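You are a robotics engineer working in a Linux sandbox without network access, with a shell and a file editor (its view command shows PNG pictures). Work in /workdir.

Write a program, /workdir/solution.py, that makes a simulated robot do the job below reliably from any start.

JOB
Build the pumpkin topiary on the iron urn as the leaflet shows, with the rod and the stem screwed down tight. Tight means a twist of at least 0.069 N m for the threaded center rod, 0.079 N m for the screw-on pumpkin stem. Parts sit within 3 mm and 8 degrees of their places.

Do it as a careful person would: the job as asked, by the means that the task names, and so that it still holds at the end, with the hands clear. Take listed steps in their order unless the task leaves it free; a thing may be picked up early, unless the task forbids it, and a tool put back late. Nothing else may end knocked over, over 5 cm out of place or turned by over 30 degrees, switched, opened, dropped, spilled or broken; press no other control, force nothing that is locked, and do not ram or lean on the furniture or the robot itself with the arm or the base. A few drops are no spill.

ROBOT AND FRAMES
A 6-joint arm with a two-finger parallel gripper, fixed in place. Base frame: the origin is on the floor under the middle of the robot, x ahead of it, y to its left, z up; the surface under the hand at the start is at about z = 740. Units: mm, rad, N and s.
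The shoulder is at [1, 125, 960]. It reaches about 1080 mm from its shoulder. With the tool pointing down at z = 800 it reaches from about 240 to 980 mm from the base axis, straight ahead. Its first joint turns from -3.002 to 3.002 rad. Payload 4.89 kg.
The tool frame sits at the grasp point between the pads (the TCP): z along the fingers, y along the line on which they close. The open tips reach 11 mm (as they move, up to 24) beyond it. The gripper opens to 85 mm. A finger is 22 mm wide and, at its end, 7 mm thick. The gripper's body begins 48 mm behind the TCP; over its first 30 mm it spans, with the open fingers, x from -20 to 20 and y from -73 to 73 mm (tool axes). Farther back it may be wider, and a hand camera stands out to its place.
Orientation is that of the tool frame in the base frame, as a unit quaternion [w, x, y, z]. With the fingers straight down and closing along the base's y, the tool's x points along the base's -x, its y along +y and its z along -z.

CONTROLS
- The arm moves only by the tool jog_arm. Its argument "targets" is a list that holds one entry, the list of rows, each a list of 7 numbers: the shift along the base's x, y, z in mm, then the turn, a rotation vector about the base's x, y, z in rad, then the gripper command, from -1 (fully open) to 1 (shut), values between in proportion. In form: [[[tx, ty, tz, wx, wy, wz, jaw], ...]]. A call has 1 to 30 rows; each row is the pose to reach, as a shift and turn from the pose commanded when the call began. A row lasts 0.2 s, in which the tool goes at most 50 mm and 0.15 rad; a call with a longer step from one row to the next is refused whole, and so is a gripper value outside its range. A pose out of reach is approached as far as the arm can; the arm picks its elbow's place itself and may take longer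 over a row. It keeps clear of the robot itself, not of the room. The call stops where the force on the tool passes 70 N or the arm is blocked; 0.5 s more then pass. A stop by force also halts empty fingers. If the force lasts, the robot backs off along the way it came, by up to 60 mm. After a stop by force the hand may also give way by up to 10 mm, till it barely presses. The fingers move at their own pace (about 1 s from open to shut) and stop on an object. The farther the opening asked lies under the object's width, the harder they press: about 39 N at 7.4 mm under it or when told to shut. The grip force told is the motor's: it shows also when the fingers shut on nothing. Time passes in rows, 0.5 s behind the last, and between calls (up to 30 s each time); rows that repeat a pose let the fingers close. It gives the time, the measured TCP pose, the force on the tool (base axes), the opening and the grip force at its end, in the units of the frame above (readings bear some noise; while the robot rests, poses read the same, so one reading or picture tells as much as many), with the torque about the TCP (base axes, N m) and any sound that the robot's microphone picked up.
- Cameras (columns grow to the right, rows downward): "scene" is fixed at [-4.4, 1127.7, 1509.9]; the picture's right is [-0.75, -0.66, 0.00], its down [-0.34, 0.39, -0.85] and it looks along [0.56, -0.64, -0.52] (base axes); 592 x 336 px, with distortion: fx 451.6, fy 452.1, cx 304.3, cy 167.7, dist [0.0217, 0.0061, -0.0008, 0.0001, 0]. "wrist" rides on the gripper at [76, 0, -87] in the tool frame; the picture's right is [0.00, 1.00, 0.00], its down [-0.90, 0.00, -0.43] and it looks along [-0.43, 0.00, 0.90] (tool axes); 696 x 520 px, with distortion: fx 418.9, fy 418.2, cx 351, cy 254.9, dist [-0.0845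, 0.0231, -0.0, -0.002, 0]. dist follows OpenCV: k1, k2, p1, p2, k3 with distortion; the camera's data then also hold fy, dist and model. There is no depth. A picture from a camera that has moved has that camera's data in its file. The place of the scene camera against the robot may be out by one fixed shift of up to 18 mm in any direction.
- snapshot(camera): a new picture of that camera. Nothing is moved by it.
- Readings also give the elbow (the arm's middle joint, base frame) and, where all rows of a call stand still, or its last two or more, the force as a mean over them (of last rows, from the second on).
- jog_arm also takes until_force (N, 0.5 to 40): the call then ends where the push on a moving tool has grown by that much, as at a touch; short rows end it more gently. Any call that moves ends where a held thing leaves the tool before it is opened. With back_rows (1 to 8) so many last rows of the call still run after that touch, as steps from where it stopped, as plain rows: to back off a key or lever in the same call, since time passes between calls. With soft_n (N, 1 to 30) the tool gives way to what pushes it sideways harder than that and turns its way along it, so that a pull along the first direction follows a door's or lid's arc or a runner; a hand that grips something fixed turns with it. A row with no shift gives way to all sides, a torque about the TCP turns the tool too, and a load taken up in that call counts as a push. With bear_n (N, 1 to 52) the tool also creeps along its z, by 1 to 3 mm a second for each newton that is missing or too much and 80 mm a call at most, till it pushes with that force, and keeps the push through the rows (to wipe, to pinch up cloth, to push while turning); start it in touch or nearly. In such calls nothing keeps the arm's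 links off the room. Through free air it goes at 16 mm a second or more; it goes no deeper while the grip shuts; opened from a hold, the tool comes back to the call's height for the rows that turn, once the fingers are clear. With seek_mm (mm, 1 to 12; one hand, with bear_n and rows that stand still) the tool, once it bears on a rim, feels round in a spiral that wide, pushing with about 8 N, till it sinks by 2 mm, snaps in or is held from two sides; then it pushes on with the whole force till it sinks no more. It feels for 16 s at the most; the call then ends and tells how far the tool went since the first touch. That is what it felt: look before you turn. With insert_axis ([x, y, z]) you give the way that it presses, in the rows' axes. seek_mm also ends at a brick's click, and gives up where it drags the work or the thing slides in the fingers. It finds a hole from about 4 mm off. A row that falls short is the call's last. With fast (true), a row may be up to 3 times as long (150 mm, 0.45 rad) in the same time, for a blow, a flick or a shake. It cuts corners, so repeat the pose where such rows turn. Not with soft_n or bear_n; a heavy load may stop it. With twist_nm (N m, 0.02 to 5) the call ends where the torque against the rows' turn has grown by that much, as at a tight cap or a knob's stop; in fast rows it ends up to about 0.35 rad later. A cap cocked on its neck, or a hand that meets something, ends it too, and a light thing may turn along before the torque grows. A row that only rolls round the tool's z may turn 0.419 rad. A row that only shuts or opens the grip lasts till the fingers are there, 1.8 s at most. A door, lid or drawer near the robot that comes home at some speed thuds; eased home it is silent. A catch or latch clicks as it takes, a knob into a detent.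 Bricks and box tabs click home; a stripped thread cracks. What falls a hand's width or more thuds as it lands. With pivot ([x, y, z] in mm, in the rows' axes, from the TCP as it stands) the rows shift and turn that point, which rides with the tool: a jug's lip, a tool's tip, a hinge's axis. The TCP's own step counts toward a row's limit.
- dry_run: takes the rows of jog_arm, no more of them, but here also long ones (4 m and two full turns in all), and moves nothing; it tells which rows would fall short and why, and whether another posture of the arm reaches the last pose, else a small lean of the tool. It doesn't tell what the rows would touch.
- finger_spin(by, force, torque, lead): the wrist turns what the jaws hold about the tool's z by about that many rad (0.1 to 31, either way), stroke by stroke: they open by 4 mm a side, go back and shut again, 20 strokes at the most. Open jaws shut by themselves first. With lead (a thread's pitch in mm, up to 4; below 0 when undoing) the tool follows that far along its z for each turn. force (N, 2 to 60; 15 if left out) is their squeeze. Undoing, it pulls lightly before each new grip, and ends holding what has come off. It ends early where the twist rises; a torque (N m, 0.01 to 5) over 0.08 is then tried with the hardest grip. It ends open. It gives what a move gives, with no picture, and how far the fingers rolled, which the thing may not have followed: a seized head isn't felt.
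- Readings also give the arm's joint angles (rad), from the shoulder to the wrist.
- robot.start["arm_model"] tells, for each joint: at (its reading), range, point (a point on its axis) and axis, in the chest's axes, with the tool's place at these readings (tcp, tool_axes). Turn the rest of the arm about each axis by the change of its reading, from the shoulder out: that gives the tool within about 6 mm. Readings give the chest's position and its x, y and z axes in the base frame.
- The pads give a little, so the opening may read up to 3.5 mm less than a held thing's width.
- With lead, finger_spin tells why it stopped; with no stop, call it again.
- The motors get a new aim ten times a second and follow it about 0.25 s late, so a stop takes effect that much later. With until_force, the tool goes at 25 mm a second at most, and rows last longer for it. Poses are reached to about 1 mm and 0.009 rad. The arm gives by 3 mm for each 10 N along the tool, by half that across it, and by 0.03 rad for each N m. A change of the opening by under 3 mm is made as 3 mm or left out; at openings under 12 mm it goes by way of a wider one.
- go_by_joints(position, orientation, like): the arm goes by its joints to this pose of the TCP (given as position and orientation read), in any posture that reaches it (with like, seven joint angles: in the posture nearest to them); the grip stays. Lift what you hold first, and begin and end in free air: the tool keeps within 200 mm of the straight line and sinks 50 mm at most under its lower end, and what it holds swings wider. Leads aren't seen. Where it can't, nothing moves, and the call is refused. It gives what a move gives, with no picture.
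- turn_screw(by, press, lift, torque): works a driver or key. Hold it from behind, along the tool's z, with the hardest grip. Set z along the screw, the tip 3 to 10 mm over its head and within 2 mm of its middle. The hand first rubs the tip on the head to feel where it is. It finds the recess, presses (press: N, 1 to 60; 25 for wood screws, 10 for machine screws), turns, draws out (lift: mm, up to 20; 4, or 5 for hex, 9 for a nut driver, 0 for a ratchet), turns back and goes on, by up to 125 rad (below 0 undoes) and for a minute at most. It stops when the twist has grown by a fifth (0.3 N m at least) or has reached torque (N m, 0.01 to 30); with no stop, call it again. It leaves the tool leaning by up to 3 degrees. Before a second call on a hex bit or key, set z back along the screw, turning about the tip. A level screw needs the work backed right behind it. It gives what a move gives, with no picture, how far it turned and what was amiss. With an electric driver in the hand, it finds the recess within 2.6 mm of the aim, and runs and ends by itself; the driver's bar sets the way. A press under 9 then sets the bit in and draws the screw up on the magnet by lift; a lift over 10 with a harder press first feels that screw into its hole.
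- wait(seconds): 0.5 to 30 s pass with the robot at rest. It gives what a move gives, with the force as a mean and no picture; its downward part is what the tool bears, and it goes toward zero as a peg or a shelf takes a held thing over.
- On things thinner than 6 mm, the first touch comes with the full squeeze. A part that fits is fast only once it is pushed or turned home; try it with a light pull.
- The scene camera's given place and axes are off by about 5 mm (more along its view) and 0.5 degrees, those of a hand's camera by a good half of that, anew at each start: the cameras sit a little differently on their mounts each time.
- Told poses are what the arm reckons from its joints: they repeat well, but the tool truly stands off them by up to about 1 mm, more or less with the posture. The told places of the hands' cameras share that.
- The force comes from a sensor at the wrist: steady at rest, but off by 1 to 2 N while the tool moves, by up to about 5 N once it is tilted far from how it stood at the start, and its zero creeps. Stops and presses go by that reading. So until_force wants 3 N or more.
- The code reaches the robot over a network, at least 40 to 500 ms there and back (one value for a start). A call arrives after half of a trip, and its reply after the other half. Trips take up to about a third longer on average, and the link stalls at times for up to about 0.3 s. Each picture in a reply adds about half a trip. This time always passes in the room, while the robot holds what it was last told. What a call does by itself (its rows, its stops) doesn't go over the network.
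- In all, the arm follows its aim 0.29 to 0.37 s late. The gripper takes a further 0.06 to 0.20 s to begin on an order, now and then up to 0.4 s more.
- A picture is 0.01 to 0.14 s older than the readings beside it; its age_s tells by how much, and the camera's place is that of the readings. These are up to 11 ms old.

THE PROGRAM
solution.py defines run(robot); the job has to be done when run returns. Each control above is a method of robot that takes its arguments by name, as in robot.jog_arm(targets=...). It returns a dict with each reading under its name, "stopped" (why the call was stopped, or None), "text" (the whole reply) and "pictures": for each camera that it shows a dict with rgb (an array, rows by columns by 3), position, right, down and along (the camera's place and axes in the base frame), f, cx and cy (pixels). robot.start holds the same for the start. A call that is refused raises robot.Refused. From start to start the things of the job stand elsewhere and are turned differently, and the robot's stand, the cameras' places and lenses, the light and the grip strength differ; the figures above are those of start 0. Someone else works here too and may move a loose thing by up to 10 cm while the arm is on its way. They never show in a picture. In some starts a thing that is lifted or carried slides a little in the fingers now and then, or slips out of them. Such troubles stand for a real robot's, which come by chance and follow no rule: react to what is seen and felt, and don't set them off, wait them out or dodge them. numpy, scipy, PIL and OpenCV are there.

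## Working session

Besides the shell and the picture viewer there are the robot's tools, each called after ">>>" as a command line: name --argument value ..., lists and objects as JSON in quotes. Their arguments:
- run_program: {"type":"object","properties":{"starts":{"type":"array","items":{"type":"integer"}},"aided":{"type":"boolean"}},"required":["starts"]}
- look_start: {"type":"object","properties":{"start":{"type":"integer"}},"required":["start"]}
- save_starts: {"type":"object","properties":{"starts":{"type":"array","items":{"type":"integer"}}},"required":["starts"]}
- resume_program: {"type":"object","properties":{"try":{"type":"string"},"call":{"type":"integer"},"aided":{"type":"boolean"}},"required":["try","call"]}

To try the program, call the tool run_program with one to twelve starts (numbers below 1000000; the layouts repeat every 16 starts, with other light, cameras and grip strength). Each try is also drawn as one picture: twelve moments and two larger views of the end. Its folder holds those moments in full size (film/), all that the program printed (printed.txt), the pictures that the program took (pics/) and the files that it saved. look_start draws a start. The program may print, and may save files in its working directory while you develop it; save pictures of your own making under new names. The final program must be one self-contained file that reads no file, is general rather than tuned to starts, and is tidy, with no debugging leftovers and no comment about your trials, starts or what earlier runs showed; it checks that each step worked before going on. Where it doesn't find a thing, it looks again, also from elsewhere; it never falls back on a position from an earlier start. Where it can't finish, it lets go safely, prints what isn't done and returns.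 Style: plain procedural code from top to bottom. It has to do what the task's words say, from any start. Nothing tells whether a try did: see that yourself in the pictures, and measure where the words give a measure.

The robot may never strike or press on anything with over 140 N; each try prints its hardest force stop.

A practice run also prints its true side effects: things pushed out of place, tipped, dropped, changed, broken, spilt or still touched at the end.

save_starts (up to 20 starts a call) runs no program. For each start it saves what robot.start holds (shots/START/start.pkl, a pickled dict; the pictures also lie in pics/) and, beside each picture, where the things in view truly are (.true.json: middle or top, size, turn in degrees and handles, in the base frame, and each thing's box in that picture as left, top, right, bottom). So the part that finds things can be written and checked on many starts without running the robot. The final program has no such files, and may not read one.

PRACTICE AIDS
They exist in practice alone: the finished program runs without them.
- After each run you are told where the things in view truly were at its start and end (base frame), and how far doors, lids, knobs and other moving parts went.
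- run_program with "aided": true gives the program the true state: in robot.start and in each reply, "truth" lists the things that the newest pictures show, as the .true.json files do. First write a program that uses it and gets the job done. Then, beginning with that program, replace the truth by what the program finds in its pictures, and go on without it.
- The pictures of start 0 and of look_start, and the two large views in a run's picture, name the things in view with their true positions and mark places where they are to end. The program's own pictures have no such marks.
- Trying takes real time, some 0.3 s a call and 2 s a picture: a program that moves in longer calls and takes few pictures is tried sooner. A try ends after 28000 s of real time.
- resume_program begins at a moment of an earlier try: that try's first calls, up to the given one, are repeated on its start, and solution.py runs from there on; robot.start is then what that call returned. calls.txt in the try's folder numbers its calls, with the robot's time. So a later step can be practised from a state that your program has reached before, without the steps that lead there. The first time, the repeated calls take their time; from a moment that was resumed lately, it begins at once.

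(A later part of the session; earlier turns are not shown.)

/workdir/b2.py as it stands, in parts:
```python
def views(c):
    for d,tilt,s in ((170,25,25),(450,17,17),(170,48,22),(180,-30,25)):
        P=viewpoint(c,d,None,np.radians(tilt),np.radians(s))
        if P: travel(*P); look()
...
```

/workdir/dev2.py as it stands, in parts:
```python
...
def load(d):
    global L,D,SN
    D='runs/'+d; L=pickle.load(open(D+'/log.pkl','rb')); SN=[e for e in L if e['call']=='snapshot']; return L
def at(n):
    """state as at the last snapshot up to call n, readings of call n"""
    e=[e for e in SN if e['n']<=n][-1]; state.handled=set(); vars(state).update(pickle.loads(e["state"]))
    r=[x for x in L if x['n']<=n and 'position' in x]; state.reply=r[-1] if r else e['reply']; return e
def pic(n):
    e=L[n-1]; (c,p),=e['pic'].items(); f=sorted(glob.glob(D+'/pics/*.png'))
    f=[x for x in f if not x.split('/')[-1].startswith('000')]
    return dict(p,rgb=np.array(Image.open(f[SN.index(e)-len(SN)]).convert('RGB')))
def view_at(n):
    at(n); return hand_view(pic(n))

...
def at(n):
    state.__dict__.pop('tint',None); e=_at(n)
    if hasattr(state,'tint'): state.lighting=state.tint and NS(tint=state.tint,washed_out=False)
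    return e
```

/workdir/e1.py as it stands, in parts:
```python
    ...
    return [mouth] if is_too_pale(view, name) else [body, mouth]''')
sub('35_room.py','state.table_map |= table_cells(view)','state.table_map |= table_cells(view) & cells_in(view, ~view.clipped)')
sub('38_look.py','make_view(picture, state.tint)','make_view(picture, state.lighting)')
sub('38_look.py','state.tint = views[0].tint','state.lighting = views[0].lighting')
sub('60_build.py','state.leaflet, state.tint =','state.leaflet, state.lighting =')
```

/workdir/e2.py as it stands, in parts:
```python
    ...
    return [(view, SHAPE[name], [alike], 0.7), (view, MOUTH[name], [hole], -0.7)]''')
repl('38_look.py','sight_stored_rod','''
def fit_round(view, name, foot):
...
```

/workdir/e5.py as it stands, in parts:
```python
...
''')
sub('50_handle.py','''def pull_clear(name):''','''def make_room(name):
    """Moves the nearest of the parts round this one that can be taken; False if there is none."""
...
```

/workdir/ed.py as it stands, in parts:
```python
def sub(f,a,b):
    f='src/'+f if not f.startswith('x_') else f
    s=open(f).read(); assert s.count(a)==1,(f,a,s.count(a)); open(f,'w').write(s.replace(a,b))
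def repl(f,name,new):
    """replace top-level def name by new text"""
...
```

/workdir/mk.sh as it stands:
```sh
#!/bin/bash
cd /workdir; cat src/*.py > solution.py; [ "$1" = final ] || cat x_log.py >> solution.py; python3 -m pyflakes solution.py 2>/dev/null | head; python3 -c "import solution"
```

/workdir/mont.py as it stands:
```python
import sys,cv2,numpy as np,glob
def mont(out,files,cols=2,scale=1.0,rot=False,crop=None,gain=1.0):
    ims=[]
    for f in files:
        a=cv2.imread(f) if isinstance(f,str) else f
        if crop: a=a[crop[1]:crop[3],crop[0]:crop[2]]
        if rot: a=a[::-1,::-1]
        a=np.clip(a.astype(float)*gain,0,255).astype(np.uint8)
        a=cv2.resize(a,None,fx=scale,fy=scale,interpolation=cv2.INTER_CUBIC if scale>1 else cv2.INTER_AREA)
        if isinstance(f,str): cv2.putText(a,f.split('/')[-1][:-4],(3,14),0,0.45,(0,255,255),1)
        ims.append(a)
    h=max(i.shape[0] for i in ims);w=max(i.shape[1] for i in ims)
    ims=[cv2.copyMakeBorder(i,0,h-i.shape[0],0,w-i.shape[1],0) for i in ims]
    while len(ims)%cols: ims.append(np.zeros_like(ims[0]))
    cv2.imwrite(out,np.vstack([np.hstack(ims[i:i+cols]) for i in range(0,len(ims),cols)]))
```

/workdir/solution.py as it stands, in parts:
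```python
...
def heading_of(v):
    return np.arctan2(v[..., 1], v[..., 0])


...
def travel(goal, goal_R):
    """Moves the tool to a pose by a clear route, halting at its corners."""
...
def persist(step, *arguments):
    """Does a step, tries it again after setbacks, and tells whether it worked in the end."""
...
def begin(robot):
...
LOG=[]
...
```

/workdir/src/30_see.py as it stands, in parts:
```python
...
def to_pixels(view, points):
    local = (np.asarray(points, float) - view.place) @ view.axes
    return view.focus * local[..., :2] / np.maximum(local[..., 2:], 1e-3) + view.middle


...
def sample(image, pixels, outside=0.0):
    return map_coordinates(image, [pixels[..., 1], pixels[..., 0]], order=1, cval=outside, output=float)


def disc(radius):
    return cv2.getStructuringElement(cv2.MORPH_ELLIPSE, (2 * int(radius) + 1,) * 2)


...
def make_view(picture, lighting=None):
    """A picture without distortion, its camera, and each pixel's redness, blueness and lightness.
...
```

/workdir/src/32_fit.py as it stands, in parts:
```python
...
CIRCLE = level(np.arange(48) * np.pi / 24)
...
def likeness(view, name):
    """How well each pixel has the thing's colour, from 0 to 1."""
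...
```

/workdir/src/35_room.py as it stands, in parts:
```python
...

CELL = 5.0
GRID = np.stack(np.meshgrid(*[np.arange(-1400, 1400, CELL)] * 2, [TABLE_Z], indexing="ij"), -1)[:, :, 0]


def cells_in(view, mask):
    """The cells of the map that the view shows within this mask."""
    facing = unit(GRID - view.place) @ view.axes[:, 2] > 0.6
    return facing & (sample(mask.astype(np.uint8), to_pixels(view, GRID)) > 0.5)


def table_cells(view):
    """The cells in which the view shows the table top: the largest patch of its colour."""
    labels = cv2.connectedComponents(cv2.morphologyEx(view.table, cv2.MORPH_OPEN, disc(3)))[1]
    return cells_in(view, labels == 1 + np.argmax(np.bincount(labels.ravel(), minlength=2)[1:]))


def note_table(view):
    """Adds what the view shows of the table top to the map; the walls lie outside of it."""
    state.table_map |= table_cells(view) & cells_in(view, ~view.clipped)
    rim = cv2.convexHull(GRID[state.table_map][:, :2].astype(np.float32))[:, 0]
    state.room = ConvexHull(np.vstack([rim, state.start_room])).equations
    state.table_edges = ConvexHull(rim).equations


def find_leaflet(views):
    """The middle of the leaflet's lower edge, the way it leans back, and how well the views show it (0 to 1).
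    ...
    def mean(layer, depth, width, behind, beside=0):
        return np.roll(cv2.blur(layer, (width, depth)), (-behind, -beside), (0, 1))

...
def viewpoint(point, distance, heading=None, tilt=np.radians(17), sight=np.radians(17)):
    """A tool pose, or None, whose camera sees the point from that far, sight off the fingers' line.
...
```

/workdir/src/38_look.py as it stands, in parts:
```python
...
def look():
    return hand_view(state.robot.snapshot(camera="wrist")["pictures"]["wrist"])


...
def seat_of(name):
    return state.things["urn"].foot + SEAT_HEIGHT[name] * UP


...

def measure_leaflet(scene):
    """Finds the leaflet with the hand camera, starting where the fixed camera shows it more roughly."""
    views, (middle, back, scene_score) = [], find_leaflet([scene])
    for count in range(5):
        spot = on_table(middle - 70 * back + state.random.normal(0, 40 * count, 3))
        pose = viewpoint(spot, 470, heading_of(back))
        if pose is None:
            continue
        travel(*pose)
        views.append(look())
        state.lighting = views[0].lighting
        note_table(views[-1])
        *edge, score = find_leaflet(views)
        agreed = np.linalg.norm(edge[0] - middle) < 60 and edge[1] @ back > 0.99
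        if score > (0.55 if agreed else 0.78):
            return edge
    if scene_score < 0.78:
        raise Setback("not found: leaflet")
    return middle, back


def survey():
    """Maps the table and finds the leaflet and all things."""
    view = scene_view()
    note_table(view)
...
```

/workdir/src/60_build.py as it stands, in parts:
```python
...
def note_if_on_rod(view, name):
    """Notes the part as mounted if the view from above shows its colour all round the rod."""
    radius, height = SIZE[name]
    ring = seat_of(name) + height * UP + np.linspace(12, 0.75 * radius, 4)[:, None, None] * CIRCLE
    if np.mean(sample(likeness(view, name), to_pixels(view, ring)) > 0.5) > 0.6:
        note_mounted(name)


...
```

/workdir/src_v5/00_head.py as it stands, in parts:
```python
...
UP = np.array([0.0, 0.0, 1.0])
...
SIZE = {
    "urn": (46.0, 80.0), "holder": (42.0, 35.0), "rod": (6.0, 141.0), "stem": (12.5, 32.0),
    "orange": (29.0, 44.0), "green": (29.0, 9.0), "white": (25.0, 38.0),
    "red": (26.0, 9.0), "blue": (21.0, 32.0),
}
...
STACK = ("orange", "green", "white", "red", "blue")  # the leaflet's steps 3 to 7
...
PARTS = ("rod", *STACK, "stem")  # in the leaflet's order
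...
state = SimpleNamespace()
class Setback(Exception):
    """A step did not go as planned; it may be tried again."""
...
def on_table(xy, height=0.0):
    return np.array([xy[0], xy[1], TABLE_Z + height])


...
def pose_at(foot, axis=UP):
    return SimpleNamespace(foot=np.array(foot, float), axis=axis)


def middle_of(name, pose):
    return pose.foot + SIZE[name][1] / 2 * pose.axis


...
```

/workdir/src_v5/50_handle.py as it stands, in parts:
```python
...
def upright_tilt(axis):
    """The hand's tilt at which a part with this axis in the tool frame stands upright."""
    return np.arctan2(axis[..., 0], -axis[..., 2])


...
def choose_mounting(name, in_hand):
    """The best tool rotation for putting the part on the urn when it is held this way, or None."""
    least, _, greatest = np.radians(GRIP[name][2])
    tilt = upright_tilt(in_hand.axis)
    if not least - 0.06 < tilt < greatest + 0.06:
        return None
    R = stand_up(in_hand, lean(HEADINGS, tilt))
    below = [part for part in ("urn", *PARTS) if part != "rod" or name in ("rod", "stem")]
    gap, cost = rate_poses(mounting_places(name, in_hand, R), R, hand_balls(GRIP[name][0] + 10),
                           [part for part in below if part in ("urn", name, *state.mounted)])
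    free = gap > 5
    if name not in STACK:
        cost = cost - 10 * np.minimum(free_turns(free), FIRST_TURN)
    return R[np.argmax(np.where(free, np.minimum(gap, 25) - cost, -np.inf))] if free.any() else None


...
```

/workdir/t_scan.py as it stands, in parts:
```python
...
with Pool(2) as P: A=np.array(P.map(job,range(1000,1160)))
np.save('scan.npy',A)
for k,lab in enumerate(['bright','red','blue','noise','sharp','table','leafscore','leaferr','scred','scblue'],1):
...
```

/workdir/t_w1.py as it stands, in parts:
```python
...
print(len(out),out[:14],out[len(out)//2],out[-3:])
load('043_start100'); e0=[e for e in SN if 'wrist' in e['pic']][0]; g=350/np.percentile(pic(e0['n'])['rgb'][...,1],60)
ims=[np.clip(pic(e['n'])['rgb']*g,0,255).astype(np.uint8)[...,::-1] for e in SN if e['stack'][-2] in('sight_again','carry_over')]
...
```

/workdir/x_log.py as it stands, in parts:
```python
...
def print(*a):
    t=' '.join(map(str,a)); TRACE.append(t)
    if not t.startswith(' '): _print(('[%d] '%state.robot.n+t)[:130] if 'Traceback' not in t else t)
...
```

```bash
cd /workdir && PYTHONPATH=. python3 - <<'E'
from ed import *
sub('50_handle.py','''    tilt = upright_tilt(in_hand.axis)
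    if not least - 0.06 < tilt < greatest + 0.06:''','''    tilt, leeway = upright_tilt(in_hand.axis), 0.2 if name == "rod" else 0.06
    if not least - leeway < tilt < greatest + leeway:''')
sub('60_build.py','''    ring = seat_of(name) + height * UP + np.linspace(12, 0.75 * radius, 4)[:, None, None] * CIRCLE
    if np.mean(sample(likeness(view, name), to_pixels(view, ring)) > 0.5) > 0.6:''','''    rings = seat_of(name) + height * UP + np.linspace(12, 0.75 * radius, 4)[:, None, None] * CIRCLE
    if np.mean(sample(likeness(view, name), to_pixels(view, rings)) > 0.5, 1).max() > 0.7:''')
E
cat > t_on.py <<'E'
exec(open('dev2.py').read())
from multiprocessing import Pool
def score(view,name):
    radius, height = SIZE[name]
    rings = seat_of(name) + height * UP + np.linspace(12, 0.75 * radius, 4)[:, None, None] * CIRCLE
    m=np.mean(sample(likeness(view, name), to_pixels(view, rings)) > 0.5, 1); return m.mean(),m.max()
def job(d):
    out=[]
    try: load(d[5:])
    except Exception: return out
    for e in SN:
        k=e['stack'][-2]
        if k=='thread_on' or (k=='look_at_urn' and e['stack'][-3]=='look_for_lost'):
            v=view_at(e['n']); i=len(state.mounted); n=PARTS[i]
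            T=[t for t in e.get('truth') or [] if {'red':'red leaf'}.get(n,n) in t['name']]
            on=bool(T) and np.linalg.norm(T[0]['centre']-middle_of(n,pose_at(seat_of(n))))<6
            out.append((n,on,*score(v,n),d,e['n']))
            if on and i<5: out.append((PARTS[i+1],False,*score(v,PARTS[i+1]),d,e['n']))
    return out
with Pool(2) as P: H=sum(P.map(job,sorted(glob.glob('runs/0[45]*_start*')+glob.glob('runs/039_start*'))),[])
for n in STACK:
    for on in (True,False):
        S=sorted([h for h in H if h[0]==n and h[1]==on],key=lambda h:h[3] if on else -h[3])
        print(n,on,len(S),[(round(float(h[2]),2),round(float(h[3]),2),h[4][5:],h[5]) for h in S[:3]])
E
python3 t_on.py
```

```text
orange True 31 [(0.84, 0.88, '040_start31', 129), (0.84, 0.88, '040_start90', 162), (0.84, 0.88, '040_start93', 157)]
orange False 12 [(0.84, 0.88, '040_start94', 116), (0.0, 0.0, '039_start82', 323), (0.0, 0.0, '039_start82', 347)]
green True 30 [(0.85, 0.94, '054_start1086', 301), (1.0, 1.0, '039_start82', 440), (1.0, 1.0, '040_start31', 169)]
green False 39 [(0.84, 0.94, '040_start94', 169), (0.01, 0.02, '054_start1086', 275), (0.0, 0.0, '039_start82', 379)]
white True 31 [(1.0, 1.0, '039_start82', 502), (1.0, 1.0, '040_start31', 226), (1.0, 1.0, '040_start90', 264)]
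white False 37 [(0.0, 0.0, '039_start82', 440), (0.0, 0.0, '039_start82', 460), (0.0, 0.0, '039_start82', 481)]
red True 31 [(1.0, 1.0, '039_start82', 560), (1.0, 1.0, '040_start31', 265), (1.0, 1.0, '040_start90', 307)]
red False 39 [(0.0, 0.0, '039_start82', 502), (0.0, 0.0, '039_start82', 519), (0.0, 0.0, '039_start82', 539)]
blue True 31 [(1.0, 1.0, '039_start82', 618), (1.0, 1.0, '040_start31', 308), (1.0, 1.0, '040_start90', 350)]
blue False 38 [(0.0, 0.0, '039_start82', 560), (0.0, 0.0, '039_start82', 577), (0.0, 0.0, '039_start82', 597)]
```

```bash
cd /workdir && python3 - <<'E'
exec(open('dev2.py').read())
load('040_start94')
for n,k in((116,'orange'),(169,'green')):
    e=at(n); print(n,e['stack'][-2:],[(t['centre'],t['tilt']) for t in e['truth'] if k in t['name']], middle_of(k,pose_at(seat_of(k))))
E
./mk.sh final; wc -l solution.py; awk 'length>120' solution.py; grep -n -i "start [0-9]\|trial\|debug\|todo\|open(\|truth\|pickle" solution.py; diff <(cat src_v5/*.py) solution.py | grep '^[<>]' | grep '^>' | cut -c3-
```

```text
116 ['thread_on', 'look'] [] [659.58 498.54 834.  ]
169 ['look_at_urn', 'look'] [([665.0, 494.0, 860.0], 0)] [659.81 498.31 860.5 ]
1884 solution.py
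def make_view(picture, lighting=None):
    All three are logarithms, taken against the table, so light and colour cast cancel. The
    lighting is that of an earlier view of the same camera.
    full_red, full_green, full_blue = np.moveaxis(logs > np.log(256), 2, 0)
    view.clipped = clipped = full_red | full_green | full_blue
    view.lighting = lighting or SimpleNamespace(tint=table_tint(red[~clipped], blue[~clipped], light[~clipped]),
                                                washed_out=full_green.mean() > 0.45)
    view.red, view.blue = red - view.lighting.tint[0], blue - view.lighting.tint[1]
    if view.lighting.washed_out:  # the table has turned white, and orange has turned yellow
        view.red[full_green], view.blue[full_green] = 0, np.minimum(view.blue[full_green], 0)
        view.red[full_red & (view.blue < -0.2)] += 0.4
# For each thing: redness and blueness, the height of its coloured part, and that part's
# area seen from above and from the side.
LOOKS = {
    "urn": (0.04, -0.52, 72, 5500, 0), "holder": (0.26, -0.23, 28, 3600, 1500),
    "orange": (0.68, -0.44, 22, 2500, 2000), "green": (-0.14, -0.55, 5, 2200, 400),
    "white": (0.11, 0.03, 19, 1850, 1500), "red": (1.04, -0.17, 5, 1750, 350),
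    "blue": (-0.04, 0.42, 16, 1300, 1050), "stem": (0.27, -0.17, 11, 560, 480),
}


def is_too_pale(view, name):
    """Whether the view is so washed out that the thing merges with the table."""
    return view.lighting.washed_out and name in ("holder", "white")


    alike, glare = likeness(view, name), view.lighting.washed_out
    body = (view, SHAPE[name], [alike], 0.7)
        return [body]
    if name != "white" and not glare:
        return [body, (view, MOUTH[name], [-alike], -0.7)]
    dark = ramp(cv2.dilate(view.light, disc(2.5 / mm)) - view.light, 0.05, 0.4)
    mouth = (view, MOUTH[name], [dark], -1.5 / mm if glare else -0.7)
    return [mouth] if is_too_pale(view, name) else [body, mouth]
    state.table_map |= table_cells(view) & cells_in(view, ~view.clipped)
    view = make_view(picture, state.lighting)
def fit_round(view, name, foot):
    """The pose of a thing that stands about here, as this view shows it, or None."""
    feet = foot + [np.zeros(3), *(7 * CIRCLE[::12]), *(14 * CIRCLE[3::6])]
    pose = max((fit([view], name, pose_at(foot), ALONG_TABLE, reach=6) for foot in feet), key=lambda pose: pose.match)
        holder = sight(view, "holder") or state.things.get("holder")
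        return holder and fit_round(view, "stored rod", holder.foot + STORED_HEIGHT * UP)
    if is_too_pale(view, name):
        return fit_round(view, name, state.things[name].foot) if name in MOUTH and name in state.things else None
def note_if_new(name, pose):
    known = state.things.get(name)
    if pose and (known is None or np.linalg.norm(middle_of(name, pose) - middle_of(name, known)) > 15):
        note(name, pose)


        note_if_new(name, sight(view, name))
def note_pale_things(view):
    """Notes where the fixed camera shows what is too pale for this view; the other things tell its shift."""
    pale = [name for name in loose_things() if is_too_pale(view, name)]
    hints = hints_in(scene_view()) if pale else {}
    shifts = [on_table(middle_of(name, state.things[name])) - hints[name]
              for name in loose_things() if name in hints and name in state.things and name not in pale]
    for name in pale:
        if name in hints and len(shifts) > 1:
            note_if_new(name, pose_at(hints[name] + np.median(shifts, 0)))


        note_pale_things(view)
        state.lighting = views[0].lighting
    tilt, leeway = upright_tilt(in_hand.axis), 0.2 if name == "rod" else 0.06
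    if not least - leeway < tilt < greatest + leeway:
    rings = seat_of(name) + height * UP + np.linspace(12, 0.75 * radius, 4)[:, None, None] * CIRCLE
    if np.mean(sample(likeness(view, name), to_pixels(view, rings)) > 0.5, 1).max() > 0.7:
    state.jaw, state.held, state.leaflet, state.lighting = -1.0, None, None, None
```

```bash
cd /workdir && grep -l Traceback runs/0[2-5]*/printed.txt | while read f; do echo $f $(grep -v "^ " $f | grep -i "error" | tail -1 | cut -c1-120); done; cat > t_w6.py <<'E'
exec(open('dev2.py').read())
for d in ['052_start1086','043_start100','043_start101']:
  load(d); e=SN[0]
  for g in (1,1.4,1.6,1.8,2.1,3):
    at(e['n']); state.table_map=np.zeros(GRID.shape[:2],bool); p=pic(e['n']); p['rgb']=np.clip(p['rgb']*g,0,255).astype(np.uint8)
    try:
        v=make_view(p); note_table(v); P=GRID[state.table_map][:,:2]; m,b,s=find_leaflet([v]); print(d,g,v.lighting.washed_out,len(P),P.min(0),P.max(0),m[:2],round(float(s),2))
    except Exception as x: print(d,g,repr(x)[:100])
E
python3 t_w6.py
```

```text
runs/022_start11/printed.txt TypeError: 'NoneType' object is not subscriptable
runs/025_start4/printed.txt TypeError: 'NoneType' object is not subscriptable
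runs/037_start25/printed.txt IndexError: list index out of range
runs/037_start48/printed.txt IndexError: list index out of range
runs/037_start62/printed.txt IndexError: list index out of range
runs/037_start63/printed.txt IndexError: list index out of range
runs/037_start76/printed.txt IndexError: list index out of range
runs/037_start82/printed.txt IndexError: list index out of range
runs/037_start84/printed.txt IndexError: list index out of range
runs/037_start85/printed.txt IndexError: list index out of range
runs/037_start86/printed.txt IndexError: list index out of range
runs/037_start87/printed.txt IndexError: list index out of range
runs/037_start88/printed.txt IndexError: list index out of range
runs/041_start29/printed.txt AttributeError: 'types.SimpleNamespace' object has no attribute 'reply'
052_start1086 1 False 25946 [ 315. -245.] [1140.  905.] [872.5 380. ] 0.95
052_start1086 1.4 False 25970 [ 315. -245.] [1140.  905.] [872.5 380. ] 0.93
052_start1086 1.6 False 17617 [ 315. -245.] [1140.  780.] [ 733.38 -241.21] 0.68
052_start1086 1.8 True 4508 [ 310. -245.] [1395.  775.] [1010.47 -243.58] 0.79
052_start1086 2.1 True 517 [ 310. -235.] [1395.  645.] [ 970.57 -240.79] 0.79
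052_start1086 3 False 12647 [315.  60.] [1140.  905.] [851.12 375.52] 0.55
043_start100 1 False 25948 [ 255. -355.] [1095.  740.] [845.65 199.48] 0.94
043_start100 1.4 False 25946 [ 255. -355.] [1095.  740.] [845.65 199.48] 0.94
043_start100 1.6 False 21664 [ 255. -350.] [1095.  740.] [845.65 199.48] 0.74
043_start100 1.8 False 13156 [ 260. -355.] [1095.  615.] [ 649.16 -349.  ] 0.68
043_start100 2.1 True 3117 [ 260. -500.] [1395.  590.] [ 952.57 -354.81] 0.77
043_start100 3 False 1947 [350. 355.] [905. 685.] [680.07 557.37] 0.4
043_start101 1 False 26082 [ 415. -350.] [1255.  765.] [993.37 327.71] 0.93
043_start101 1.4 True 7311 [ 415. -350.] [1395.  650.] [ 739.29 -349.29] 0.68
043_start101 1.6 True 946 [ 415. -350.] [1395.  650.] [1103.16 -350.72] 0.82
043_start101 1.8 True 782 [ 415. -255.] [1395.  645.] [1387.5  255. ] 0.66
043_start101 2.1 True 1875 [  70. -735.] [1395.  620.] [1368.08 -326.23] 0.67
043_start101 3 False 2258 [  85. -300.] [350. 450.] [171.97  91.96] 0.53
```

```bash
cd /workdir && PYTHONPATH=. python3 - <<'E'
from ed import *
repl('35_room.py','table_cells','''
def table_cells(view):
    """The cells in which the view shows the table top: the largest patch of its colour."""
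    top = view.table & ~(view.clipped & view.lighting.washed_out)  # washed out, a wall looks like the table
    labels = cv2.connectedComponents(cv2.morphologyEx(top, cv2.MORPH_OPEN, disc(3)))[1]
    return cells_in(view, labels == 1 + np.argmax(np.bincount(labels.ravel(), minlength=2)[1:]))
''')
sub('35_room.py','''    rim = cv2.convexHull(GRID''','''    if state.table_map.sum() < 100:
        raise Setback("not found: table")
    rim = cv2.convexHull(GRID''')
sub('38_look.py','''        spot = on_table(middle - 70 * back + state.random.normal(0, 40 * count, 3))
''','''        spot = on_table(middle - 70 * back + state.random.normal(0, 40 * count, 3))
        if count and scene_score < 0.78:  # it may be anywhere
            spot = state.random.choice(GRID[state.table_map])
''')
E
sed -i "s/(1,1.4,1.6,1.8,2.1,3)/(1,1.3,1.45,1.6,1.8,2.1,2.5)/; s/'043_start101'\]/'043_start101','043_start102','043_start103']/" t_w6.py; python3 t_w6.py
```

```text
052_start1086 1 False 25946 [ 315. -245.] [1140.  905.] [872.5 380. ] 0.95
052_start1086 1.3 False 25943 [ 315. -245.] [1140.  905.] [872.5 380. ] 0.96
052_start1086 1.45 False 26002 [ 315. -245.] [1140.  905.] [872.5 380. ] 0.87
052_start1086 1.6 False 17617 [ 315. -245.] [1140.  780.] [ 733.38 -241.21] 0.68
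052_start1086 1.8 True 1740 [ 515. -245.] [815. -40.] [ 549.29 -251.46] 0.59
052_start1086 2.1 Setback('not found: table')
052_start1086 2.5 True 4501 [  115. -1275.] [ 475. -565.] [  226.51 -1039.1 ] 0.44
043_start100 1 False 25948 [ 255. -355.] [1095.  740.] [845.65 199.48] 0.94
043_start100 1.3 False 25947 [ 255. -355.] [1095.  740.] [845.65 199.48] 0.94
043_start100 1.45 False 25923 [ 255. -355.] [1095.  740.] [845.65 199.48] 0.92
043_start100 1.6 False 21664 [ 255. -350.] [1095.  740.] [845.65 199.48] 0.74
043_start100 1.8 False 13156 [ 260. -355.] [1095.  615.] [ 649.16 -349.  ] 0.68
043_start100 2.1 True 1072 [ 260. -355.] [350.  10.] [ 259.57 -253.93] 0.57
043_start100 2.5 Setback('not found: table')
043_start101 1 False 26082 [ 415. -350.] [1255.  765.] [993.37 327.71] 0.93
043_start101 1.3 False 12981 [ 415. -350.] [1255.  650.] [ 809.2  -345.62] 0.68
043_start101 1.45 True 2208 [ 420. -350.] [ 945. -140.] [ 697.67 -349.49] 0.67
043_start101 1.6 True 377 [ 420. -350.] [ 500. -205.] [375.18 -96.17] 0.52
043_start101 1.8 Setback('not found: table')
043_start101 2.1 True 216 [240. 275.] [295. 420.] [200.16 174.33] 0.24
043_start101 2.5 True 213 [240. 280.] [310. 390.] [262.5 530. ] 0.21
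043_start102 1 False 21082 [ 315. -320.] [1135.  725.] [887.5 270. ] 0.9
043_start102 1.3 False 21075 [ 315. -320.] [1135.  725.] [887.5 270. ] 0.9
043_start102 1.45 False 21071 [ 315. -320.] [1135.  725.] [887.5 270. ] 0.86
043_start102 1.6 False 17992 [ 315. -320.] [1135.  725.] [ 597.39 -316.67] 0.69
043_start102 1.8 True 8840 [ 370. -320.] [1130.  485.] [ 739.34 -318.5 ] 0.68
043_start102 2.1 Setback('not found: table')
043_start102 2.5 True 3984 [  -25. -1290.] [ 325. -630.] [  62.5  -881.05] 0.48
043_start103 1 False 26975 [ 435. -285.] [1265.  825.] [1023.92  302.16] 0.93
043_start103 1.3 False 13464 [ 435. -285.] [1265.  750.] [1022.99  303.96] 0.91
043_start103 1.45 True 5588 [ 440. -285.] [1265.   75.] [ 875.38 -282.12] 0.71
043_start103 1.6 True 334 [140. 370.] [330. 460.] [405.  412.5] 0.24
043_start103 1.8 True 432 [130. 340.] [335. 465.] [ 85.51 304.75] 0.25
043_start103 2.1 True 1105 [130. 205.] [345. 470.] [344.93 202.94] 0.26
043_start103 2.5 True 393 [125. 280.] [270. 430.] [366.33 445.74] 0.21
```

```bash
cd /workdir && cat > x_sgain.py <<'E'

# dev: overexpose the fixed camera, survey only
_G={}
def scene_view():
    p=state.robot.snapshot(camera="scene")["pictures"]["scene"]
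    if 'g' not in _G:
        lv=np.random.default_rng().choice([255,270,285]); _G['g']=lv/np.percentile(p['rgb'][...,1],70)
    v=make_view(dict(p,rgb=np.clip(p['rgb']*_G['g'],0,255).astype(np.uint8))); print('GAIN',round(_G['g'],2),v.lighting.washed_out,round(find_leaflet([v])[2],2)); return v
def _run(robot):
    begin(robot)
    if persist(survey):
        t=[t for e in LOG for t in e.get('truth') or [] if 'leaflet' in t['name']]
        print('leaflet',state.leaflet[0]+96.5*state.leaflet[1],t and t[0]['centre'],len(state.things))
E
./mk.sh && cat x_sgain.py >> solution.py
```

```text
(no output)
```

>>> run_program --starts '[100,101,102,103,104]' --aided true

```text
start 100: the program ran to its end; ended at 69 s after 32 calls; force stops 0; side effects: none; picture: runs/055_start100/film.png
truly, at the start (base frame, mm): cast iron urn middle [524.0, 262.0, 780.0], turned -111.0 degrees; large orange stacking pumpkin middle [633.0, 563.0, 762.0], turned 40.0 degrees; green leaf collar middle [674.0, -2.0, 744.0], turned 133.0 degrees; medium white stacking pumpkin middle [757.0, 286.0, 759.0], turned -68.0 degrees; red leaf collar middle [675.0, 316.0, 744.0], turned 108.0 degrees; small blue stacking pumpkin middle [611.0, 464.0, 756.0], turned -52.0 degrees; threaded center rod middle [752.0, 132.0, 815.0], turned -110.0 degrees; screw-on pumpkin stem middle [605.0, 111.0, 750.0], turned 89.0 degrees; rod holder middle [752.0, 132.0, 757.0], turned -110.0 degrees; topiary leaflet middle [942.0, 216.0, 873.0], turned -86.0 degrees
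truly, at the end (base frame, mm): cast iron urn middle [524.0, 262.0, 780.0], turned -111.0 degrees; large orange stacking pumpkin middle [633.0, 563.0, 762.0], turned 40.0 degrees; green leaf collar middle [674.0, -2.0, 744.0], turned 133.0 degrees; medium white stacking pumpkin middle [757.0, 286.0, 759.0], turned -68.0 degrees; red leaf collar middle [675.0, 316.0, 744.0], turned 108.0 degrees; small blue stacking pumpkin middle [611.0, 464.0, 756.0], turned -52.0 degrees; threaded center rod middle [752.0, 132.0, 815.0], turned -110.0 degrees; screw-on pumpkin stem middle [605.0, 111.0, 750.0], turned 89.0 degrees
[1] GAIN 1.81 False 0.68
[11] setback: not found: leaflet
[15] GAIN 1.81 False 0.68
[32] leaflet [ 865.68 -450.48  740.  ] [942.0, 216.0, 873.0] 9

start 101: the program ran to its end; ended at 58 s after 24 calls; force stops 0; side effects: none; picture: runs/055_start101/film.png
truly, at the start (base frame, mm): cast iron urn middle [823.0, 343.0, 780.0], turned 171.0 degrees; large orange stacking pumpkin middle [714.0, 529.0, 762.0], turned -99.0 degrees; green leaf collar middle [701.0, 362.0, 744.0], turned -170.0 degrees; medium white stacking pumpkin middle [711.0, 65.0, 759.0], turned -41.0 degrees; red leaf collar middle [638.0, 199.0, 744.0], turned -96.0 degrees; small blue stacking pumpkin middle [728.0, 270.0, 756.0], turned -98.0 degrees; threaded center rod middle [868.0, 174.0, 815.0], turned -91.0 degrees; screw-on pumpkin stem middle [942.0, 240.0, 750.0], turned -77.0 degrees
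truly, at the end (base frame, mm): cast iron urn middle [823.0, 343.0, 780.0], turned 171.0 degrees; large orange stacking pumpkin middle [714.0, 529.0, 762.0], turned -99.0 degrees; green leaf collar middle [701.0, 362.0, 744.0], turned -170.0 degrees; medium white stacking pumpkin middle [711.0, 65.0, 759.0], turned -41.0 degrees; red leaf collar middle [638.0, 199.0, 744.0], turned -96.0 degrees; small blue stacking pumpkin middle [728.0, 270.0, 756.0], turned -98.0 degrees; threaded center rod middle [868.0, 174.0, 815.0], turned -91.0 degrees; screw-on pumpkin stem middle [942.0, 240.0, 750.0], turned -77.0 degrees; rod holder middle [868.0, 174.0, 757.0], turned -91.0 degrees; topiary leaflet middle [1085.0, 335.0, 873.0], turned -91.0 degrees
[1] GAIN 1.33 False 0.68
[11] setback: not found: leaflet
[15] GAIN 1.33 False 0.69
[24] leaflet [1000.21 -442.86  740.  ] [1085.0, 335.0, 873.0] 9

start 102: the program ran to its end; ended at 25 s after 10 calls; force stops 0; side effects: none; picture: runs/055_start102/film.png
truly, at the start (base frame, mm): cast iron urn middle [731.0, 350.0, 780.0], turned -70.0 degrees; large orange stacking pumpkin middle [838.0, 493.0, 762.0], turned -175.0 degrees; green leaf collar middle [802.0, -8.0, 744.0], turned 21.0 degrees; medium white stacking pumpkin middle [617.0, 219.0, 759.0], turned 131.0 degrees; red leaf collar middle [743.0, 499.0, 744.0], turned -34.0 degrees; small blue stacking pumpkin middle [653.0, 472.0, 756.0], turned 163.0 degrees; threaded center rod middle [713.0, 92.0, 815.0], turned -111.0 degrees; screw-on pumpkin stem middle [853.0, 320.0, 750.0], turned 21.0 degrees
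truly, at the end (base frame, mm): cast iron urn middle [731.0, 350.0, 780.0], turned -70.0 degrees; large orange stacking pumpkin middle [838.0, 493.0, 762.0], turned -175.0 degrees; green leaf collar middle [802.0, -8.0, 744.0], turned 21.0 degrees; medium white stacking pumpkin middle [617.0, 219.0, 759.0], turned 131.0 degrees; red leaf collar middle [743.0, 499.0, 744.0], turned -34.0 degrees; small blue stacking pumpkin middle [653.0, 472.0, 756.0], turned 163.0 degrees; threaded center rod middle [713.0, 92.0, 815.0], turned -111.0 degrees; screw-on pumpkin stem middle [853.0, 320.0, 750.0], turned 21.0 degrees; topiary leaflet middle [995.0, 268.0, 873.0], turned -90.0 degrees; rod holder middle [713.0, 92.0, 757.0], turned -111.0 degrees
[1] GAIN 1.85 True 0.68
[10] leaflet [994. 265. 740.] [995.0, 268.0, 873.0] 9

start 103: the program ran to its end; ended at 21 s after 7 calls; force stops 0; side effects: none; picture: runs/055_start103/film.png
truly, at the start (base frame, mm): cast iron urn middle [647.0, 196.0, 780.0], turned -159.0 degrees; large orange stacking pumpkin middle [811.0, 337.0, 762.0], turned -76.0 degrees; green leaf collar middle [640.0, 379.0, 744.0], turned 10.0 degrees; medium white stacking pumpkin middle [819.0, 573.0, 759.0], turned -123.0 degrees; red leaf collar middle [866.0, 433.0, 744.0], turned -138.0 degrees; small blue stacking pumpkin middle [710.0, 596.0, 756.0], turned 115.0 degrees; threaded center rod middle [803.0, 190.0, 815.0], turned -83.0 degrees; screw-on pumpkin stem middle [897.0, 349.0, 750.0], turned 22.0 degrees
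truly, at the end (base frame, mm): cast iron urn middle [647.0, 196.0, 780.0], turned -159.0 degrees; large orange stacking pumpkin middle [811.0, 337.0, 762.0], turned -76.0 degrees; green leaf collar middle [640.0, 379.0, 744.0], turned 10.0 degrees; medium white stacking pumpkin middle [819.0, 573.0, 759.0], turned -123.0 degrees; red leaf collar middle [866.0, 433.0, 744.0], turned -138.0 degrees; small blue stacking pumpkin middle [710.0, 596.0, 756.0], turned 115.0 degrees; threaded center rod middle [803.0, 190.0, 815.0], turned -83.0 degrees; screw-on pumpkin stem middle [897.0, 349.0, 750.0], turned 22.0 degrees; rod holder middle [803.0, 190.0, 757.0], turned -83.0 degrees; topiary leaflet middle [1103.0, 307.0, 873.0], turned -87.0 degrees
[1] GAIN 1.34 False 0.85
[7] leaflet [1098.9   308.54  740.  ] [1103.0, 307.0, 873.0] 9

start 104: the program ran to its end; ended at 53 s after 24 calls; force stops 0; side effects: none; picture: runs/055_start104/film.png
truly, at the start (base frame, mm): cast iron urn middle [541.0, 303.0, 780.0], turned -65.0 degrees; large orange stacking pumpkin middle [857.0, 665.0, 762.0], turned 163.0 degrees; green leaf collar middle [491.0, 181.0, 744.0], turned 110.0 degrees; medium white stacking pumpkin middle [706.0, 130.0, 759.0], turned -18.0 degrees; red leaf collar middle [748.0, 607.0, 744.0], turned 128.0 degrees; small blue stacking pumpkin middle [566.0, 428.0, 756.0], turned 65.0 degrees; threaded center rod middle [800.0, 388.0, 815.0], turned -101.0 degrees; screw-on pumpkin stem middle [800.0, 238.0, 750.0], turned 94.0 degrees
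truly, at the end (base frame, mm): cast iron urn middle [541.0, 303.0, 780.0], turned -65.0 degrees; large orange stacking pumpkin middle [857.0, 665.0, 762.0], turned 163.0 degrees; green leaf collar middle [491.0, 181.0, 744.0], turned 110.0 degrees; medium white stacking pumpkin middle [706.0, 130.0, 759.0], turned -18.0 degrees; red leaf collar middle [748.0, 607.0, 744.0], turned 128.0 degrees; small blue stacking pumpkin middle [566.0, 428.0, 756.0], turned 65.0 degrees; threaded center rod middle [800.0, 388.0, 815.0], turned -101.0 degrees; screw-on pumpkin stem middle [800.0, 238.0, 750.0], turned 94.0 degrees; rod holder middle [800.0, 388.0, 757.0], turned -101.0 degrees; topiary leaflet middle [1004.0, 366.0, 873.0], turned -92.0 degrees
[1] GAIN 1.6 True 0.69
[24] leaflet [ 626.45 -354.95  740.  ] [1004.0, 366.0, 873.0] 9
```

```bash
cd /workdir && PYTHONPATH=. python3 - <<'E'
from ed import *
repl('38_look.py','measure_leaflet','''
def measure_leaflet(scene):
    """Finds the leaflet with the hand camera, starting where the fixed camera shows it more roughly."""
    views, (middle, back, scene_score) = [], find_leaflet([scene])
    roughly_known = scene_score > CLEAR_LEAFLET
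    for count in range(5):
        if roughly_known or count == 0:
            pose = viewpoint(on_table(middle - 70 * back + state.random.normal(0, 40 * count, 3)), 470, heading_of(back))
        else:
            pose = viewpoint(state.random.choice(GRID[state.table_map]), 470)
        if pose is None:
            continue
        travel(*pose)
        views.append(look())
        state.lighting = views[0].lighting
        note_table(views[-1])
        *edge, score = find_leaflet(views)
        agreed = roughly_known and np.linalg.norm(edge[0] - middle) < 60 and edge[1] @ back > 0.99
        if score > (0.55 if agreed else CLEAR_LEAFLET):
            return edge
    if not roughly_known:
        raise Setback("not found: leaflet")
    return middle, back
''')
sub('38_look.py','''            pose = viewpoint(on_table(middle - 70 * back + state.random.normal(0, 40 * count, 3)), 470, heading_of(back))
''','''            spot = on_table(middle - 70 * back + state.random.normal(0, 40 * count, 3))
            pose = viewpoint(spot, 470, heading_of(back))
''')
sub('35_room.py','''CELL = 5.0
''','''CELL = 5.0
CLEAR_LEAFLET = 0.78  # a score that the foot of a wall doesn't reach
''')
import numpy as np
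A=np.load('scan.npy'); o=np.argsort(A[:,7]); print(A[o[:8]][:,[0,7,8]].round(2).tolist())
E
./mk.sh && cat x_sgain.py >> solution.py
```

```text
[[1140.0, 0.78, -1.0], [1135.0, 0.88, -1.0], [1023.0, 0.89, -1.0], [1007.0, 0.89, -1.0], [1103.0, 0.89, -1.0], [1154.0, 0.91, -1.0], [1045.0, 0.91, -1.0], [1046.0, 0.91, -1.0]]
```

>>> run_program --starts '[100,101,104,105]' --aided true

```text
start 100: the program ran to its end; ended at 42 s after 17 calls; force stops 0; side effects: none; picture: runs/056_start100/film.png
truly, at the start (base frame, mm): cast iron urn middle [524.0, 262.0, 780.0], turned -111.0 degrees; large orange stacking pumpkin middle [633.0, 563.0, 762.0], turned 40.0 degrees; green leaf collar middle [674.0, -2.0, 744.0], turned 133.0 degrees; medium white stacking pumpkin middle [757.0, 286.0, 759.0], turned -68.0 degrees; red leaf collar middle [675.0, 316.0, 744.0], turned 108.0 degrees; small blue stacking pumpkin middle [611.0, 464.0, 756.0], turned -52.0 degrees; threaded center rod middle [752.0, 132.0, 815.0], turned -110.0 degrees; screw-on pumpkin stem middle [605.0, 111.0, 750.0], turned 89.0 degrees; rod holder middle [752.0, 132.0, 757.0], turned -110.0 degrees; topiary leaflet middle [942.0, 216.0, 873.0], turned -86.0 degrees
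truly, at the end (base frame, mm): cast iron urn middle [524.0, 262.0, 780.0], turned -111.0 degrees; large orange stacking pumpkin middle [633.0, 563.0, 762.0], turned 40.0 degrees; green leaf collar middle [674.0, -2.0, 744.0], turned 133.0 degrees; medium white stacking pumpkin middle [757.0, 286.0, 759.0], turned -68.0 degrees; red leaf collar middle [675.0, 316.0, 744.0], turned 108.0 degrees; small blue stacking pumpkin middle [611.0, 464.0, 756.0], turned -52.0 degrees; threaded center rod middle [752.0, 132.0, 815.0], turned -110.0 degrees; screw-on pumpkin stem middle [605.0, 111.0, 750.0], turned 89.0 degrees; rod holder middle [752.0, 132.0, 757.0], turned -110.0 degrees; topiary leaflet middle [942.0, 216.0, 873.0], turned -86.0 degrees
[1] GAIN 1.71 False 0.68
[17] leaflet [943.15 223.05 740.  ] [942.0, 216.0, 873.0] 9

start 101: the program ran to its end; ended at 132 s after 49 calls; force stops 0; side effects: none; picture: runs/056_start101/film.png
truly, at the start (base frame, mm): cast iron urn middle [823.0, 343.0, 780.0], turned 171.0 degrees; large orange stacking pumpkin middle [714.0, 529.0, 762.0], turned -99.0 degrees; green leaf collar middle [701.0, 362.0, 744.0], turned -170.0 degrees; medium white stacking pumpkin middle [711.0, 65.0, 759.0], turned -41.0 degrees; red leaf collar middle [638.0, 199.0, 744.0], turned -96.0 degrees; small blue stacking pumpkin middle [728.0, 270.0, 756.0], turned -98.0 degrees; threaded center rod middle [868.0, 174.0, 815.0], turned -91.0 degrees; screw-on pumpkin stem middle [942.0, 240.0, 750.0], turned -77.0 degrees
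truly, at the end (base frame, mm): cast iron urn middle [823.0, 343.0, 780.0], turned 171.0 degrees; large orange stacking pumpkin middle [714.0, 529.0, 762.0], turned -99.0 degrees; green leaf collar middle [701.0, 362.0, 744.0], turned -170.0 degrees; medium white stacking pumpkin middle [711.0, 65.0, 759.0], turned -41.0 degrees; red leaf collar middle [638.0, 199.0, 744.0], turned -96.0 degrees; small blue stacking pumpkin middle [728.0, 270.0, 756.0], turned -98.0 degrees; threaded center rod middle [868.0, 174.0, 815.0], turned -91.0 degrees; screw-on pumpkin stem middle [942.0, 240.0, 750.0], turned -77.0 degrees; rod holder middle [868.0, 174.0, 757.0], turned -91.0 degrees; topiary leaflet middle [1085.0, 335.0, 873.0], turned -91.0 degrees
[1] GAIN 1.4 True 0.68
[12] setback: not found: leaflet
[16] GAIN 1.4 True 0.69
[29] setback: not found: leaflet
[33] GAIN 1.4 True 0.69
[49] leaflet [1085.03  336.11  740.  ] [1085.0, 335.0, 873.0] 9

start 104: the program ran to its end; ended at 111 s after 47 calls; force stops 0; side effects: none; picture: runs/056_start104/film.png
truly, at the start (base frame, mm): cast iron urn middle [541.0, 303.0, 780.0], turned -65.0 degrees; large orange stacking pumpkin middle [857.0, 665.0, 762.0], turned 163.0 degrees; green leaf collar middle [491.0, 181.0, 744.0], turned 110.0 degrees; medium white stacking pumpkin middle [706.0, 130.0, 759.0], turned -18.0 degrees; red leaf collar middle [748.0, 607.0, 744.0], turned 128.0 degrees; small blue stacking pumpkin middle [566.0, 428.0, 756.0], turned 65.0 degrees; threaded center rod middle [800.0, 388.0, 815.0], turned -101.0 degrees; screw-on pumpkin stem middle [800.0, 238.0, 750.0], turned 94.0 degrees
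truly, at the end (base frame, mm): cast iron urn middle [541.0, 303.0, 780.0], turned -65.0 degrees; large orange stacking pumpkin middle [857.0, 665.0, 762.0], turned 163.0 degrees; green leaf collar middle [491.0, 181.0, 744.0], turned 110.0 degrees; medium white stacking pumpkin middle [706.0, 130.0, 759.0], turned -18.0 degrees; red leaf collar middle [748.0, 607.0, 744.0], turned 128.0 degrees; small blue stacking pumpkin middle [566.0, 428.0, 756.0], turned 65.0 degrees; threaded center rod middle [800.0, 388.0, 815.0], turned -101.0 degrees; screw-on pumpkin stem middle [800.0, 238.0, 750.0], turned 94.0 degrees; rod holder middle [800.0, 388.0, 757.0], turned -101.0 degrees; topiary leaflet middle [1004.0, 366.0, 873.0], turned -92.0 degrees
[1] GAIN 1.6 True 0.69
[11] setback: not found: leaflet
[15] GAIN 1.6 False 0.88
[47] leaflet [1007.7   375.06  740.  ] [1004.0, 366.0, 873.0] 9

start 105: the program ran to its end; ended at 39 s after 15 calls; force stops 0; side effects: none; picture: runs/056_start105/film.png
truly, at the start (base frame, mm): cast iron urn middle [755.0, 549.0, 780.0], turned 85.0 degrees; large orange stacking pumpkin middle [866.0, 630.0, 762.0], turned 122.0 degrees; green leaf collar middle [734.0, 342.0, 744.0], turned -99.0 degrees; medium white stacking pumpkin middle [906.0, 399.0, 759.0], turned -149.0 degrees; red leaf collar middle [615.0, 614.0, 744.0], turned -62.0 degrees; small blue stacking pumpkin middle [561.0, 469.0, 756.0], turned 22.0 degrees; threaded center rod middle [869.0, 283.0, 815.0], turned -65.0 degrees; screw-on pumpkin stem middle [618.0, 348.0, 750.0], turned -154.0 degrees; rod holder middle [869.0, 283.0, 757.0], turned -65.0 degrees
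truly, at the end (base frame, mm): cast iron urn middle [755.0, 549.0, 780.0], turned 85.0 degrees; large orange stacking pumpkin middle [866.0, 630.0, 762.0], turned 122.0 degrees; green leaf collar middle [734.0, 342.0, 744.0], turned -99.0 degrees; medium white stacking pumpkin middle [906.0, 399.0, 759.0], turned -149.0 degrees; red leaf collar middle [615.0, 614.0, 744.0], turned -62.0 degrees; small blue stacking pumpkin middle [561.0, 469.0, 756.0], turned 22.0 degrees; threaded center rod middle [869.0, 283.0, 815.0], turned -65.0 degrees; screw-on pumpkin stem middle [618.0, 348.0, 750.0], turned -154.0 degrees
[1] GAIN 1.57 True 0.69
[15] leaflet [1069.  395.  740.] [1069.0, 387.0, 873.0] 9
```

```bash
cd /workdir && ./mk.sh final && awk 'length>120' solution.py; tail -22 solution.py; grep -c "" solution.py; md5sum solution.py; rm -rf src_v6; cp -r src src_v6
```

```text
    state.random = np.random.default_rng(0)
    middles, radii = body_balls(joints()[None], present_hand())
    round_arm = [middle + (radius + 20) * CIRCLE[::6] for middle, radius in zip(middles[0], radii)]
    state.start_room = np.vstack([200 * CIRCLE, *round_arm])[:, :2]  # where the robot stands there is no wall
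    state.table_map = np.zeros(GRID.shape[:2], bool)
    view = make_view(picture)
    state.mount = np.concatenate([(view.place - tool_pose()[0]) @ view.axes, np.zeros(3)])


def run(robot):
    begin(robot)
    to_do = list(PARTS)
    if persist(survey) and persist(calibrate):
        for name in PARTS[1:]:
            persist(clear_the_way, name)
        while to_do and persist(mount, to_do[0]):
            to_do.pop(0)
    if state.held:
        attempt(put_down)
    rise(100)
    if to_do:
        print("not done:", ", ".join(NAME[name] for name in to_do))
1892
af98d7d61a117bcd684972affba55f87  solution.py
```

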